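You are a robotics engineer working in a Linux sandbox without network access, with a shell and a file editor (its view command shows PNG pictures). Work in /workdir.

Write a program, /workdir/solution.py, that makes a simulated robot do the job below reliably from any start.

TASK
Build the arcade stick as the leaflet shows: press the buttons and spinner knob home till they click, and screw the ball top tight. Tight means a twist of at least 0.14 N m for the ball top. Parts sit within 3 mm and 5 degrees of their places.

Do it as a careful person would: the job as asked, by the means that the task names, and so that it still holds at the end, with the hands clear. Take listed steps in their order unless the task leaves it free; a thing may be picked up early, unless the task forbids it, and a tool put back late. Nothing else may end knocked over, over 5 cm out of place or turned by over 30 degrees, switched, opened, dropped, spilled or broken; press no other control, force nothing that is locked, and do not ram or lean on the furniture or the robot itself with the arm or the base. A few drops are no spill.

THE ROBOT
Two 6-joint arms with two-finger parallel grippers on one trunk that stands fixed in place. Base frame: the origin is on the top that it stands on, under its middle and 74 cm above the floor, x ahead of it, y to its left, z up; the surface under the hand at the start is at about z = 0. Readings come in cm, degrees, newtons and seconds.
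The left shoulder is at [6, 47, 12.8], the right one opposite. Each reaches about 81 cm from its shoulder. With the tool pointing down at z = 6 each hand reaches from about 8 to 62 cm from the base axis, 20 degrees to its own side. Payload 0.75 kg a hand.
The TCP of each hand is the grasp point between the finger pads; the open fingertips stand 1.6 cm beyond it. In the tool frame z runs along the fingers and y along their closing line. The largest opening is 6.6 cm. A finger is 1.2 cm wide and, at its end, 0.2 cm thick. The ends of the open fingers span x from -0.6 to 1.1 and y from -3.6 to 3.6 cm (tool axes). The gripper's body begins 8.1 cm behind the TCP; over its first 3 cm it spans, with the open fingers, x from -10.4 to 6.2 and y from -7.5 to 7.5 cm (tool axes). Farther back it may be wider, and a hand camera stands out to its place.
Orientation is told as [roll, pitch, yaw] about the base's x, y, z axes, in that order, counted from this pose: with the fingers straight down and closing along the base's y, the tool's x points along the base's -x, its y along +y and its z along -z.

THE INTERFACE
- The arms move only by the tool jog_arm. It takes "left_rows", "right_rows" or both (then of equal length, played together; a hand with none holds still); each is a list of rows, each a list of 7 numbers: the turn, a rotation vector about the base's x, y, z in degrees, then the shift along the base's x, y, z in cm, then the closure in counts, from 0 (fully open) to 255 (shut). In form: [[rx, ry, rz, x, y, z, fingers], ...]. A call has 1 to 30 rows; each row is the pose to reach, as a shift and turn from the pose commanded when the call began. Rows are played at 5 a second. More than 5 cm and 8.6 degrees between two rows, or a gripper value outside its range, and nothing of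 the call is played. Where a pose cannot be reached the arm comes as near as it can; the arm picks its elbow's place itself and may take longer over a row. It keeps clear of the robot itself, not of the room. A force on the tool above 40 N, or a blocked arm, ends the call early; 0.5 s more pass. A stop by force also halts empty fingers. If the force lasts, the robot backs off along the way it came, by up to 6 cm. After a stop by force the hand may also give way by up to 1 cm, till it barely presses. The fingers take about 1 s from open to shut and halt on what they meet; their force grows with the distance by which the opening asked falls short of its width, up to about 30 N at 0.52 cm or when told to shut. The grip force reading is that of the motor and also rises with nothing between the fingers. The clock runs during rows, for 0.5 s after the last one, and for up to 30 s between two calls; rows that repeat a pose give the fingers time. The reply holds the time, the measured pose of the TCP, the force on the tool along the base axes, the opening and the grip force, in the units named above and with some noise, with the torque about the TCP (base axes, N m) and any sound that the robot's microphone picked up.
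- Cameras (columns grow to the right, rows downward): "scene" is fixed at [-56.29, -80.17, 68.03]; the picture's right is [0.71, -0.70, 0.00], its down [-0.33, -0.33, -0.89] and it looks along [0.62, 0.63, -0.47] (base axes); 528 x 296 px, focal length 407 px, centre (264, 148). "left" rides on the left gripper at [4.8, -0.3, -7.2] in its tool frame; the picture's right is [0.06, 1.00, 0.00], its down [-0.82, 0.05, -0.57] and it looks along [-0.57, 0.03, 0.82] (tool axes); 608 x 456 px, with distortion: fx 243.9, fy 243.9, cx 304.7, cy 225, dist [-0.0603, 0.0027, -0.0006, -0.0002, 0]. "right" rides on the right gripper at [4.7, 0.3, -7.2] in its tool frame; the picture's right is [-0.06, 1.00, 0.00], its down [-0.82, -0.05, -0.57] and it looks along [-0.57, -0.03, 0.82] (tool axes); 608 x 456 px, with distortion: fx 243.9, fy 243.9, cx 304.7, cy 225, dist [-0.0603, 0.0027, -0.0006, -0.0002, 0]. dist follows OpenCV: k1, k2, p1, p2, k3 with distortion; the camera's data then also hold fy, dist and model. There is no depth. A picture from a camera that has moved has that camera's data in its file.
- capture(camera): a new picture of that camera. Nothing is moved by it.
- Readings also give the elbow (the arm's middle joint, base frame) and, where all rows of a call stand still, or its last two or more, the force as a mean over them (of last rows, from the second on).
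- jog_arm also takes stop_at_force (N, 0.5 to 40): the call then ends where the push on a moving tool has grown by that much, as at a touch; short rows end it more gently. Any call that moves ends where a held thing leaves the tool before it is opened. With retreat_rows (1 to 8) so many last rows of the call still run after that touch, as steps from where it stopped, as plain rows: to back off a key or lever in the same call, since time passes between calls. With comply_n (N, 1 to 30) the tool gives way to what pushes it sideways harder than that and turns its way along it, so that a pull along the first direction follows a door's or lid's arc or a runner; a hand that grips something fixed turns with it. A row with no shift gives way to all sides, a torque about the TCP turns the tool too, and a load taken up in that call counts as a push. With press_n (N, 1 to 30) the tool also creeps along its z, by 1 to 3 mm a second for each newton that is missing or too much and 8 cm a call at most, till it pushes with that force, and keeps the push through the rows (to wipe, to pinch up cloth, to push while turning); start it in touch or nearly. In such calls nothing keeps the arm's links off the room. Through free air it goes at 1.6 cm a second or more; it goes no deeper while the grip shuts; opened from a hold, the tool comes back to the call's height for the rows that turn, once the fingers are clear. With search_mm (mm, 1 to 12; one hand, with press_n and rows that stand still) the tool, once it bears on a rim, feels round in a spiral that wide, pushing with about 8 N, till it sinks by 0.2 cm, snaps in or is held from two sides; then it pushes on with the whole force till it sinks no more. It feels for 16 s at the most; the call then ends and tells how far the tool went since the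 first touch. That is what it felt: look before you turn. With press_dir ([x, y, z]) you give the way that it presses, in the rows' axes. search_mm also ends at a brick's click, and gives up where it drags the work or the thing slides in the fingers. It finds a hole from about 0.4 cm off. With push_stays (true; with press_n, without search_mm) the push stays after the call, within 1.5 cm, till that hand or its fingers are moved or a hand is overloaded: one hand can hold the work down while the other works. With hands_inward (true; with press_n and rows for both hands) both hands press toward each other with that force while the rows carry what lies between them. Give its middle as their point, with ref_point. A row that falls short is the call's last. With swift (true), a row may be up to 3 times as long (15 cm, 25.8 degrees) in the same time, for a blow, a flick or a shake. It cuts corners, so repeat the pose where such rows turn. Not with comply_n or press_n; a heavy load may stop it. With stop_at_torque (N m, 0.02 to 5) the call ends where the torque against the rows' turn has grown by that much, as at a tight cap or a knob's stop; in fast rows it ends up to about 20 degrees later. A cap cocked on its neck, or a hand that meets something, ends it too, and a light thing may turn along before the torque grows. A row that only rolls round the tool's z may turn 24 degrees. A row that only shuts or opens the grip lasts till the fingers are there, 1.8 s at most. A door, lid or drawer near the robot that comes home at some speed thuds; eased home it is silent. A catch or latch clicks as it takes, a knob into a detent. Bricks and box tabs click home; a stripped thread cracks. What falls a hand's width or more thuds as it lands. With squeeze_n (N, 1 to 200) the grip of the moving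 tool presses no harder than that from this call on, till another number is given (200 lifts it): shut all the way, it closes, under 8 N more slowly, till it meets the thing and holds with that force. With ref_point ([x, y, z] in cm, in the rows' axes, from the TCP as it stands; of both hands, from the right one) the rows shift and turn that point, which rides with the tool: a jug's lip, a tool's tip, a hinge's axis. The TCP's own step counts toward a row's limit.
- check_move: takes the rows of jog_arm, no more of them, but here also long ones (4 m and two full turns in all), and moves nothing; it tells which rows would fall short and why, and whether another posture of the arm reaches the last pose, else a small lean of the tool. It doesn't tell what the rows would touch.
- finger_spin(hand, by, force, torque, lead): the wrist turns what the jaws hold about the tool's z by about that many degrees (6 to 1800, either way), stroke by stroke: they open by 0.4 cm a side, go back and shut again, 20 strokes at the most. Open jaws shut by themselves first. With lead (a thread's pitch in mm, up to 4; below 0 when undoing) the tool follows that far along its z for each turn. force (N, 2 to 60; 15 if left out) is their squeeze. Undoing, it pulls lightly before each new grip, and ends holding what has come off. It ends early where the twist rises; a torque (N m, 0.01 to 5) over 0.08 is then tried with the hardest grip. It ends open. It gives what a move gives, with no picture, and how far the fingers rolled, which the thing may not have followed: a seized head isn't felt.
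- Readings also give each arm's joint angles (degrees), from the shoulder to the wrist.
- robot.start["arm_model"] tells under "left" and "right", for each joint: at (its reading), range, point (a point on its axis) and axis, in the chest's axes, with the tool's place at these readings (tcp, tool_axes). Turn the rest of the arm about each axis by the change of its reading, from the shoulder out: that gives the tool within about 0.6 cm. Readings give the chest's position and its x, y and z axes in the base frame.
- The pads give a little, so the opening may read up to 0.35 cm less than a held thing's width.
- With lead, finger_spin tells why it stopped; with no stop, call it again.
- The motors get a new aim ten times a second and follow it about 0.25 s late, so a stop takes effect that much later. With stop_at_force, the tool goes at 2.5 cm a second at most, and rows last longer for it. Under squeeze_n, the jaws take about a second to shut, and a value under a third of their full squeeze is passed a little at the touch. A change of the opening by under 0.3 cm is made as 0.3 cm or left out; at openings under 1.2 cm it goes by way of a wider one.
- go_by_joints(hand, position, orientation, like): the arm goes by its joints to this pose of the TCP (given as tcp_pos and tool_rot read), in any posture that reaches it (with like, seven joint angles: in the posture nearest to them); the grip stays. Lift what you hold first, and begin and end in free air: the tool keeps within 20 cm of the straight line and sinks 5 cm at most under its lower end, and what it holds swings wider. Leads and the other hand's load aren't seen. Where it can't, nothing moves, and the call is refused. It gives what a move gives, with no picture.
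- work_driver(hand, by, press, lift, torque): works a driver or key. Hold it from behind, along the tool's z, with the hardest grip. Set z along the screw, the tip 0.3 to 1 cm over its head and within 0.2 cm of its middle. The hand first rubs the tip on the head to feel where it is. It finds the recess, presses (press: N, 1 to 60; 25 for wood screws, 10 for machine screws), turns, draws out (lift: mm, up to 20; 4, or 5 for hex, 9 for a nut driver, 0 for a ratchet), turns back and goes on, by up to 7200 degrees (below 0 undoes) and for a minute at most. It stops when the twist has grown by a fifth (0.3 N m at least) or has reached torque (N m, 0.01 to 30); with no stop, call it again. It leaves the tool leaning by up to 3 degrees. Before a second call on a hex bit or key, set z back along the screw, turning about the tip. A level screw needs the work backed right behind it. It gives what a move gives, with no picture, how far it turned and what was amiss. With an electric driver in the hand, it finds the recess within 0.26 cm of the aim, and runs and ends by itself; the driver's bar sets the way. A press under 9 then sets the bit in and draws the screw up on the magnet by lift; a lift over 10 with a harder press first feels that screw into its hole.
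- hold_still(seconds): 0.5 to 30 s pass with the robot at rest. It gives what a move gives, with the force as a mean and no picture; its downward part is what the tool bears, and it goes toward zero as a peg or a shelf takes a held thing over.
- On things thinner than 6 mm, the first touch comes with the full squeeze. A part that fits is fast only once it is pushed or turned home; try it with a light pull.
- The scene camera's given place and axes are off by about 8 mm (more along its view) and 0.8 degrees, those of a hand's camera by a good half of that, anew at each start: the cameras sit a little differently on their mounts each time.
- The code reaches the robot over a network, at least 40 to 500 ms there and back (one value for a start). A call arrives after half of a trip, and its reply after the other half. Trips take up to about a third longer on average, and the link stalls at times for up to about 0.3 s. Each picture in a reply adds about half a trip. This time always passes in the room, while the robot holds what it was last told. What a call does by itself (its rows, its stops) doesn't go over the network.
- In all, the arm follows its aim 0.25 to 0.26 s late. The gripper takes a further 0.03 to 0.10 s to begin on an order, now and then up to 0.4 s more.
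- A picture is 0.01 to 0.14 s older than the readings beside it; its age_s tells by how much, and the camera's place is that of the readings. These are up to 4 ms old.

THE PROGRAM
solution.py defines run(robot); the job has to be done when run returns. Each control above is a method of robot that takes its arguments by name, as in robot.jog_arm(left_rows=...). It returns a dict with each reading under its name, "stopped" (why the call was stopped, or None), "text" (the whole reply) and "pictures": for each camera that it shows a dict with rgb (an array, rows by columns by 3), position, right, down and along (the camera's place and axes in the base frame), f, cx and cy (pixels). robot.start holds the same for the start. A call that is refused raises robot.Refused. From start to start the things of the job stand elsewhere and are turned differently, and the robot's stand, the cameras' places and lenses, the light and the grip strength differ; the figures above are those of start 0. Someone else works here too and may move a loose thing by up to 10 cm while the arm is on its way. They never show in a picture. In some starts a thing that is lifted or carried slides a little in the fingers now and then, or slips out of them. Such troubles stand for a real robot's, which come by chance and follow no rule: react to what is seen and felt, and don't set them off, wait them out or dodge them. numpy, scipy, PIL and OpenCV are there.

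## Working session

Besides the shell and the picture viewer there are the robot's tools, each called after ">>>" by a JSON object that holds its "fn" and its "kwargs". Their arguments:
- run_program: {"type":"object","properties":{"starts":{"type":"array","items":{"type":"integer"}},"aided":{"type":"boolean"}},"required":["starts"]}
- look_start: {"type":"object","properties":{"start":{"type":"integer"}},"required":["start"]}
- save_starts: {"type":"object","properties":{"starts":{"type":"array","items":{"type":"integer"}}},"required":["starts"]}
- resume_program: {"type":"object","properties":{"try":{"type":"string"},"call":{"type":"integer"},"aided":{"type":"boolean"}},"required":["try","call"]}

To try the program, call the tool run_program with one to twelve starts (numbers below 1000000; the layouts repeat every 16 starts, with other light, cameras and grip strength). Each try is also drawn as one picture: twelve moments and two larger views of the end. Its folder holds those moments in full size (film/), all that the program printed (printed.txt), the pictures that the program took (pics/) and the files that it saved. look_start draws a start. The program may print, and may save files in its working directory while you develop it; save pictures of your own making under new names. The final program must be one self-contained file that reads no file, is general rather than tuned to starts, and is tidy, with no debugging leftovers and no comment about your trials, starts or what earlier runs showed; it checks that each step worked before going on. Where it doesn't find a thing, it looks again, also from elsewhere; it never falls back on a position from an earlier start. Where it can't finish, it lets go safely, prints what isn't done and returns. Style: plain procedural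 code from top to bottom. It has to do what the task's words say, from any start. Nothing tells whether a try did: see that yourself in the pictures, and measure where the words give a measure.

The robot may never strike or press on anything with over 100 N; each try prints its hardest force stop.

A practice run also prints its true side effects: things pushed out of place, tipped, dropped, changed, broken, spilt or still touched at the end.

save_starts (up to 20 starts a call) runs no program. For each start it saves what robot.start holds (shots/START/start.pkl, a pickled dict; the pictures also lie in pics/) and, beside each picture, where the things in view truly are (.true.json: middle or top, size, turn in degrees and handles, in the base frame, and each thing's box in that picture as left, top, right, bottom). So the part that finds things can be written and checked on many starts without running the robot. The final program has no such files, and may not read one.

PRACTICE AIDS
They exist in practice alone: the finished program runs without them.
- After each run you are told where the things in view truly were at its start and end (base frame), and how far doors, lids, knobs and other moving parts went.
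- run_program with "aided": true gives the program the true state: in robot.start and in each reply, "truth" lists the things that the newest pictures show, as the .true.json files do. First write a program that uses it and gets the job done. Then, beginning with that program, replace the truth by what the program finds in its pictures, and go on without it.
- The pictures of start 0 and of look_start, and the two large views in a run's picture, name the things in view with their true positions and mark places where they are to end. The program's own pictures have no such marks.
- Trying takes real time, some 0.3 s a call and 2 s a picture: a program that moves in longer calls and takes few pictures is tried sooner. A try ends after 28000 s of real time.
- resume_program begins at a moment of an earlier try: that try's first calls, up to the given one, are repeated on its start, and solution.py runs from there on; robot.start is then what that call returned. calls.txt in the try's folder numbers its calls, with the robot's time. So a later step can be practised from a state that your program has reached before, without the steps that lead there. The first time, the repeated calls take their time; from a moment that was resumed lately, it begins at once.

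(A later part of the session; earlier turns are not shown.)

View /workdir/pics/m4.png

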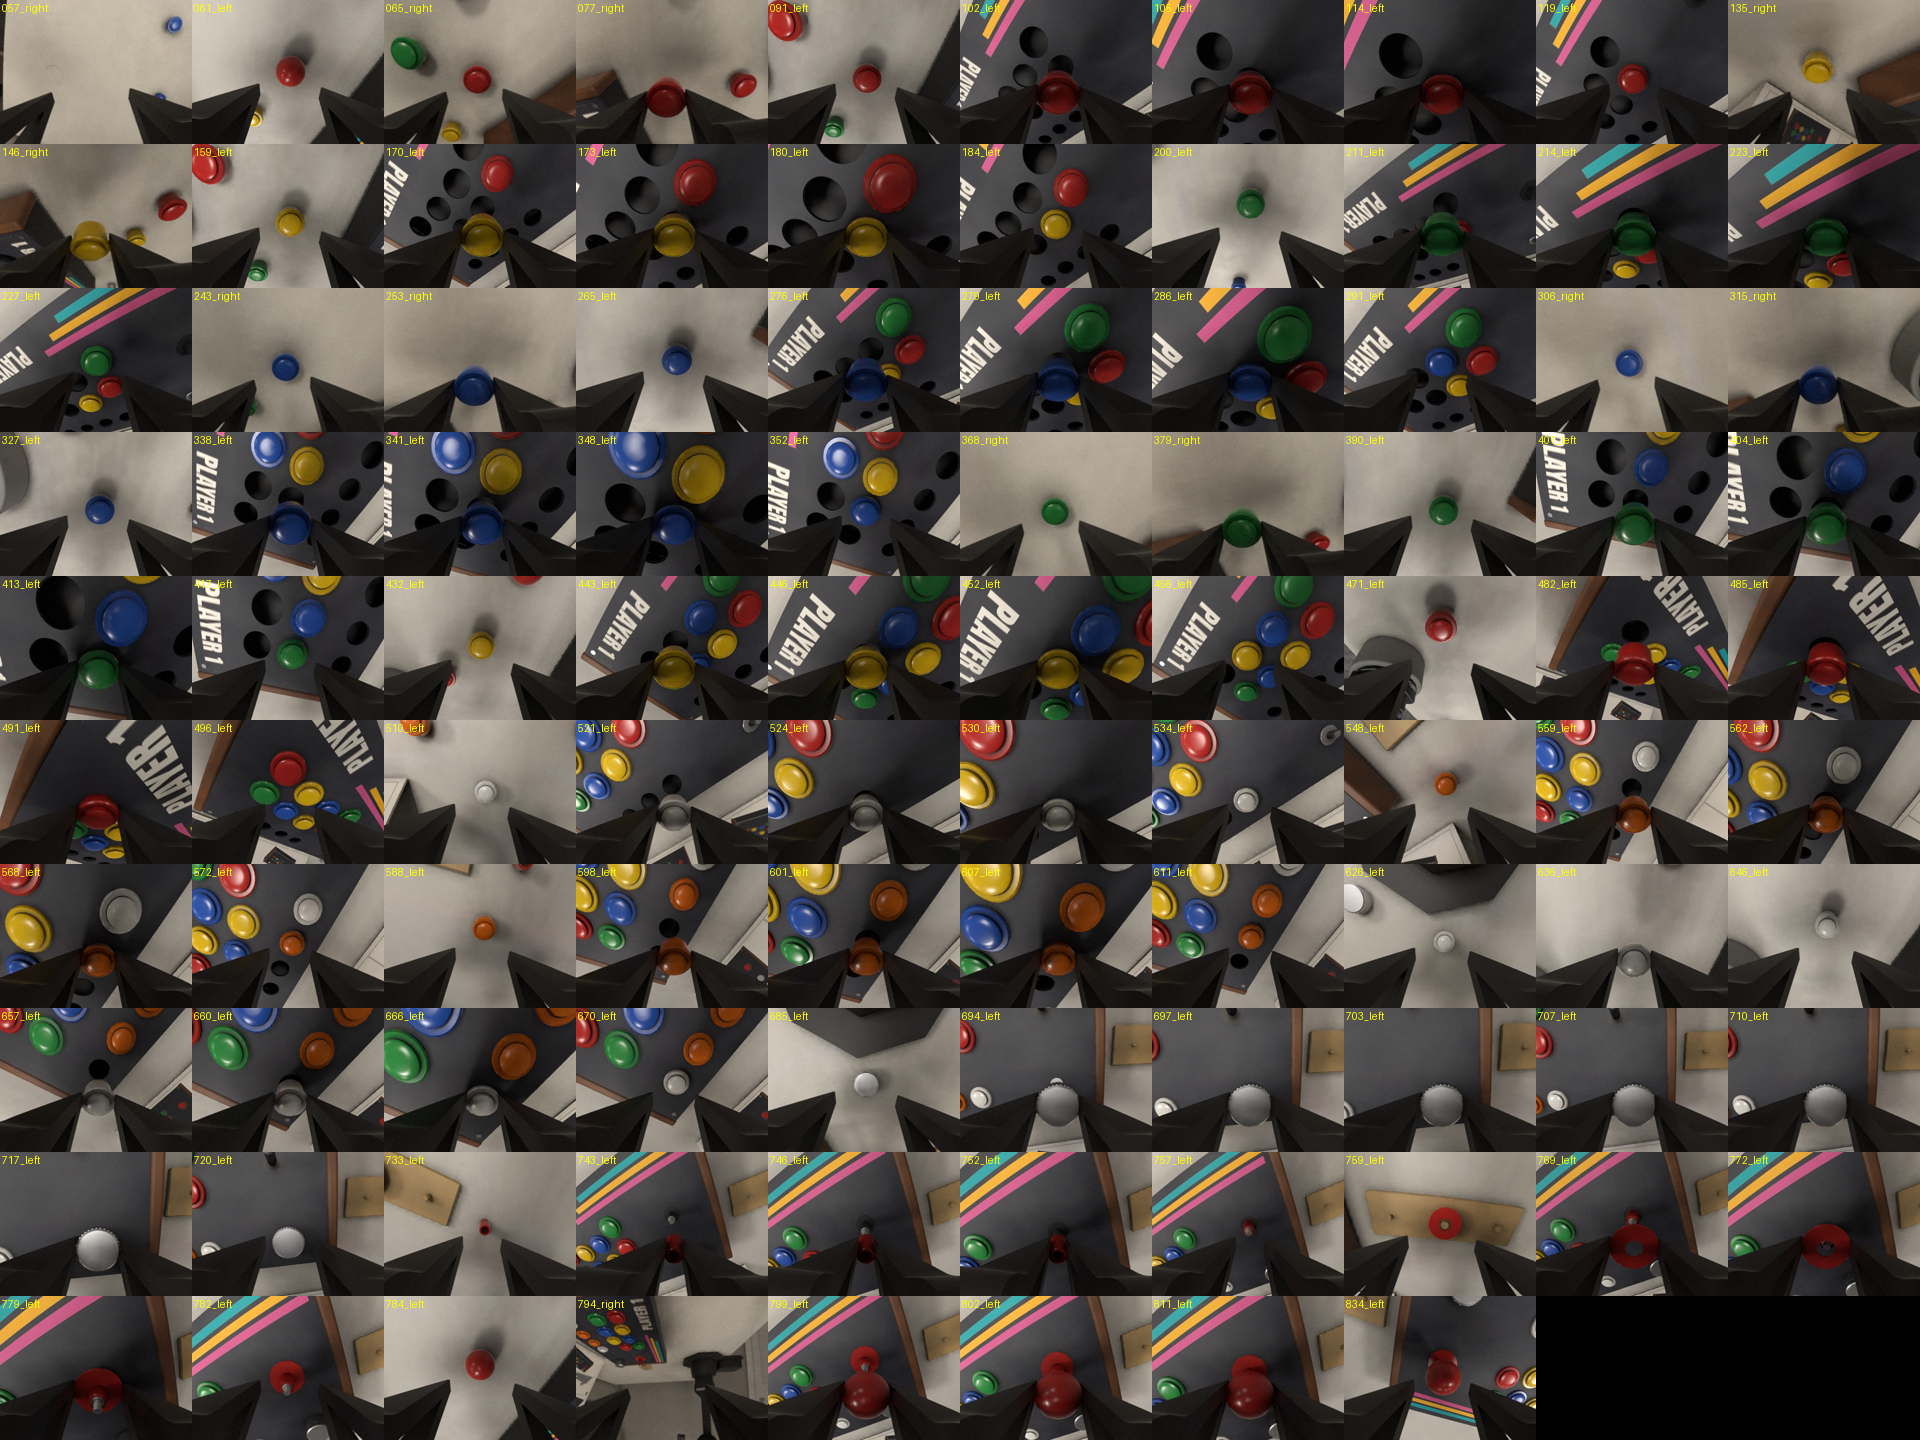

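View /workdir/pics/m5.png

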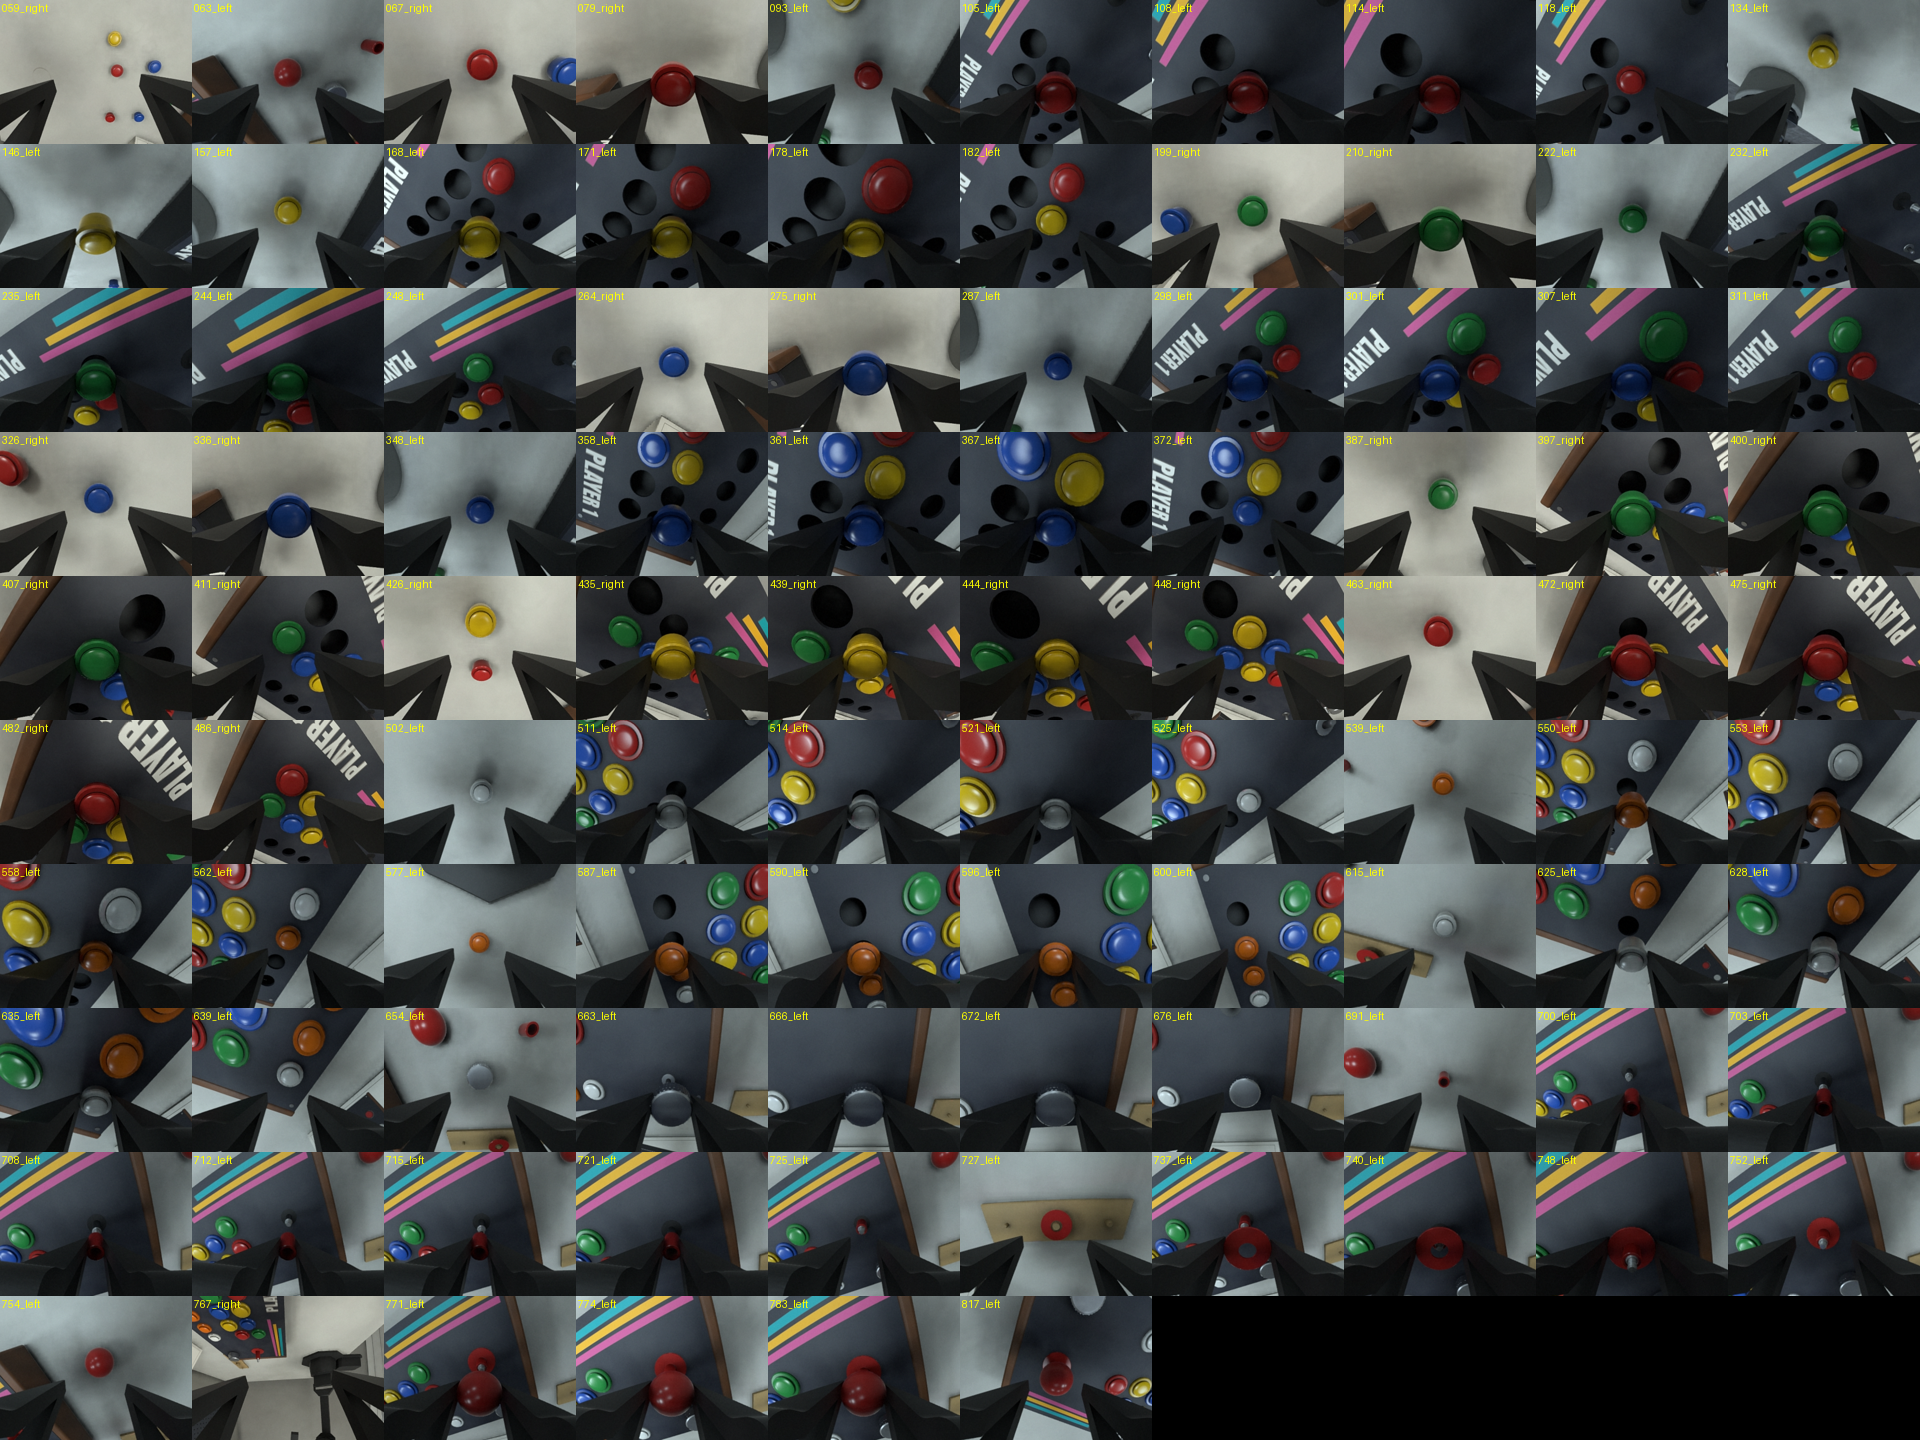

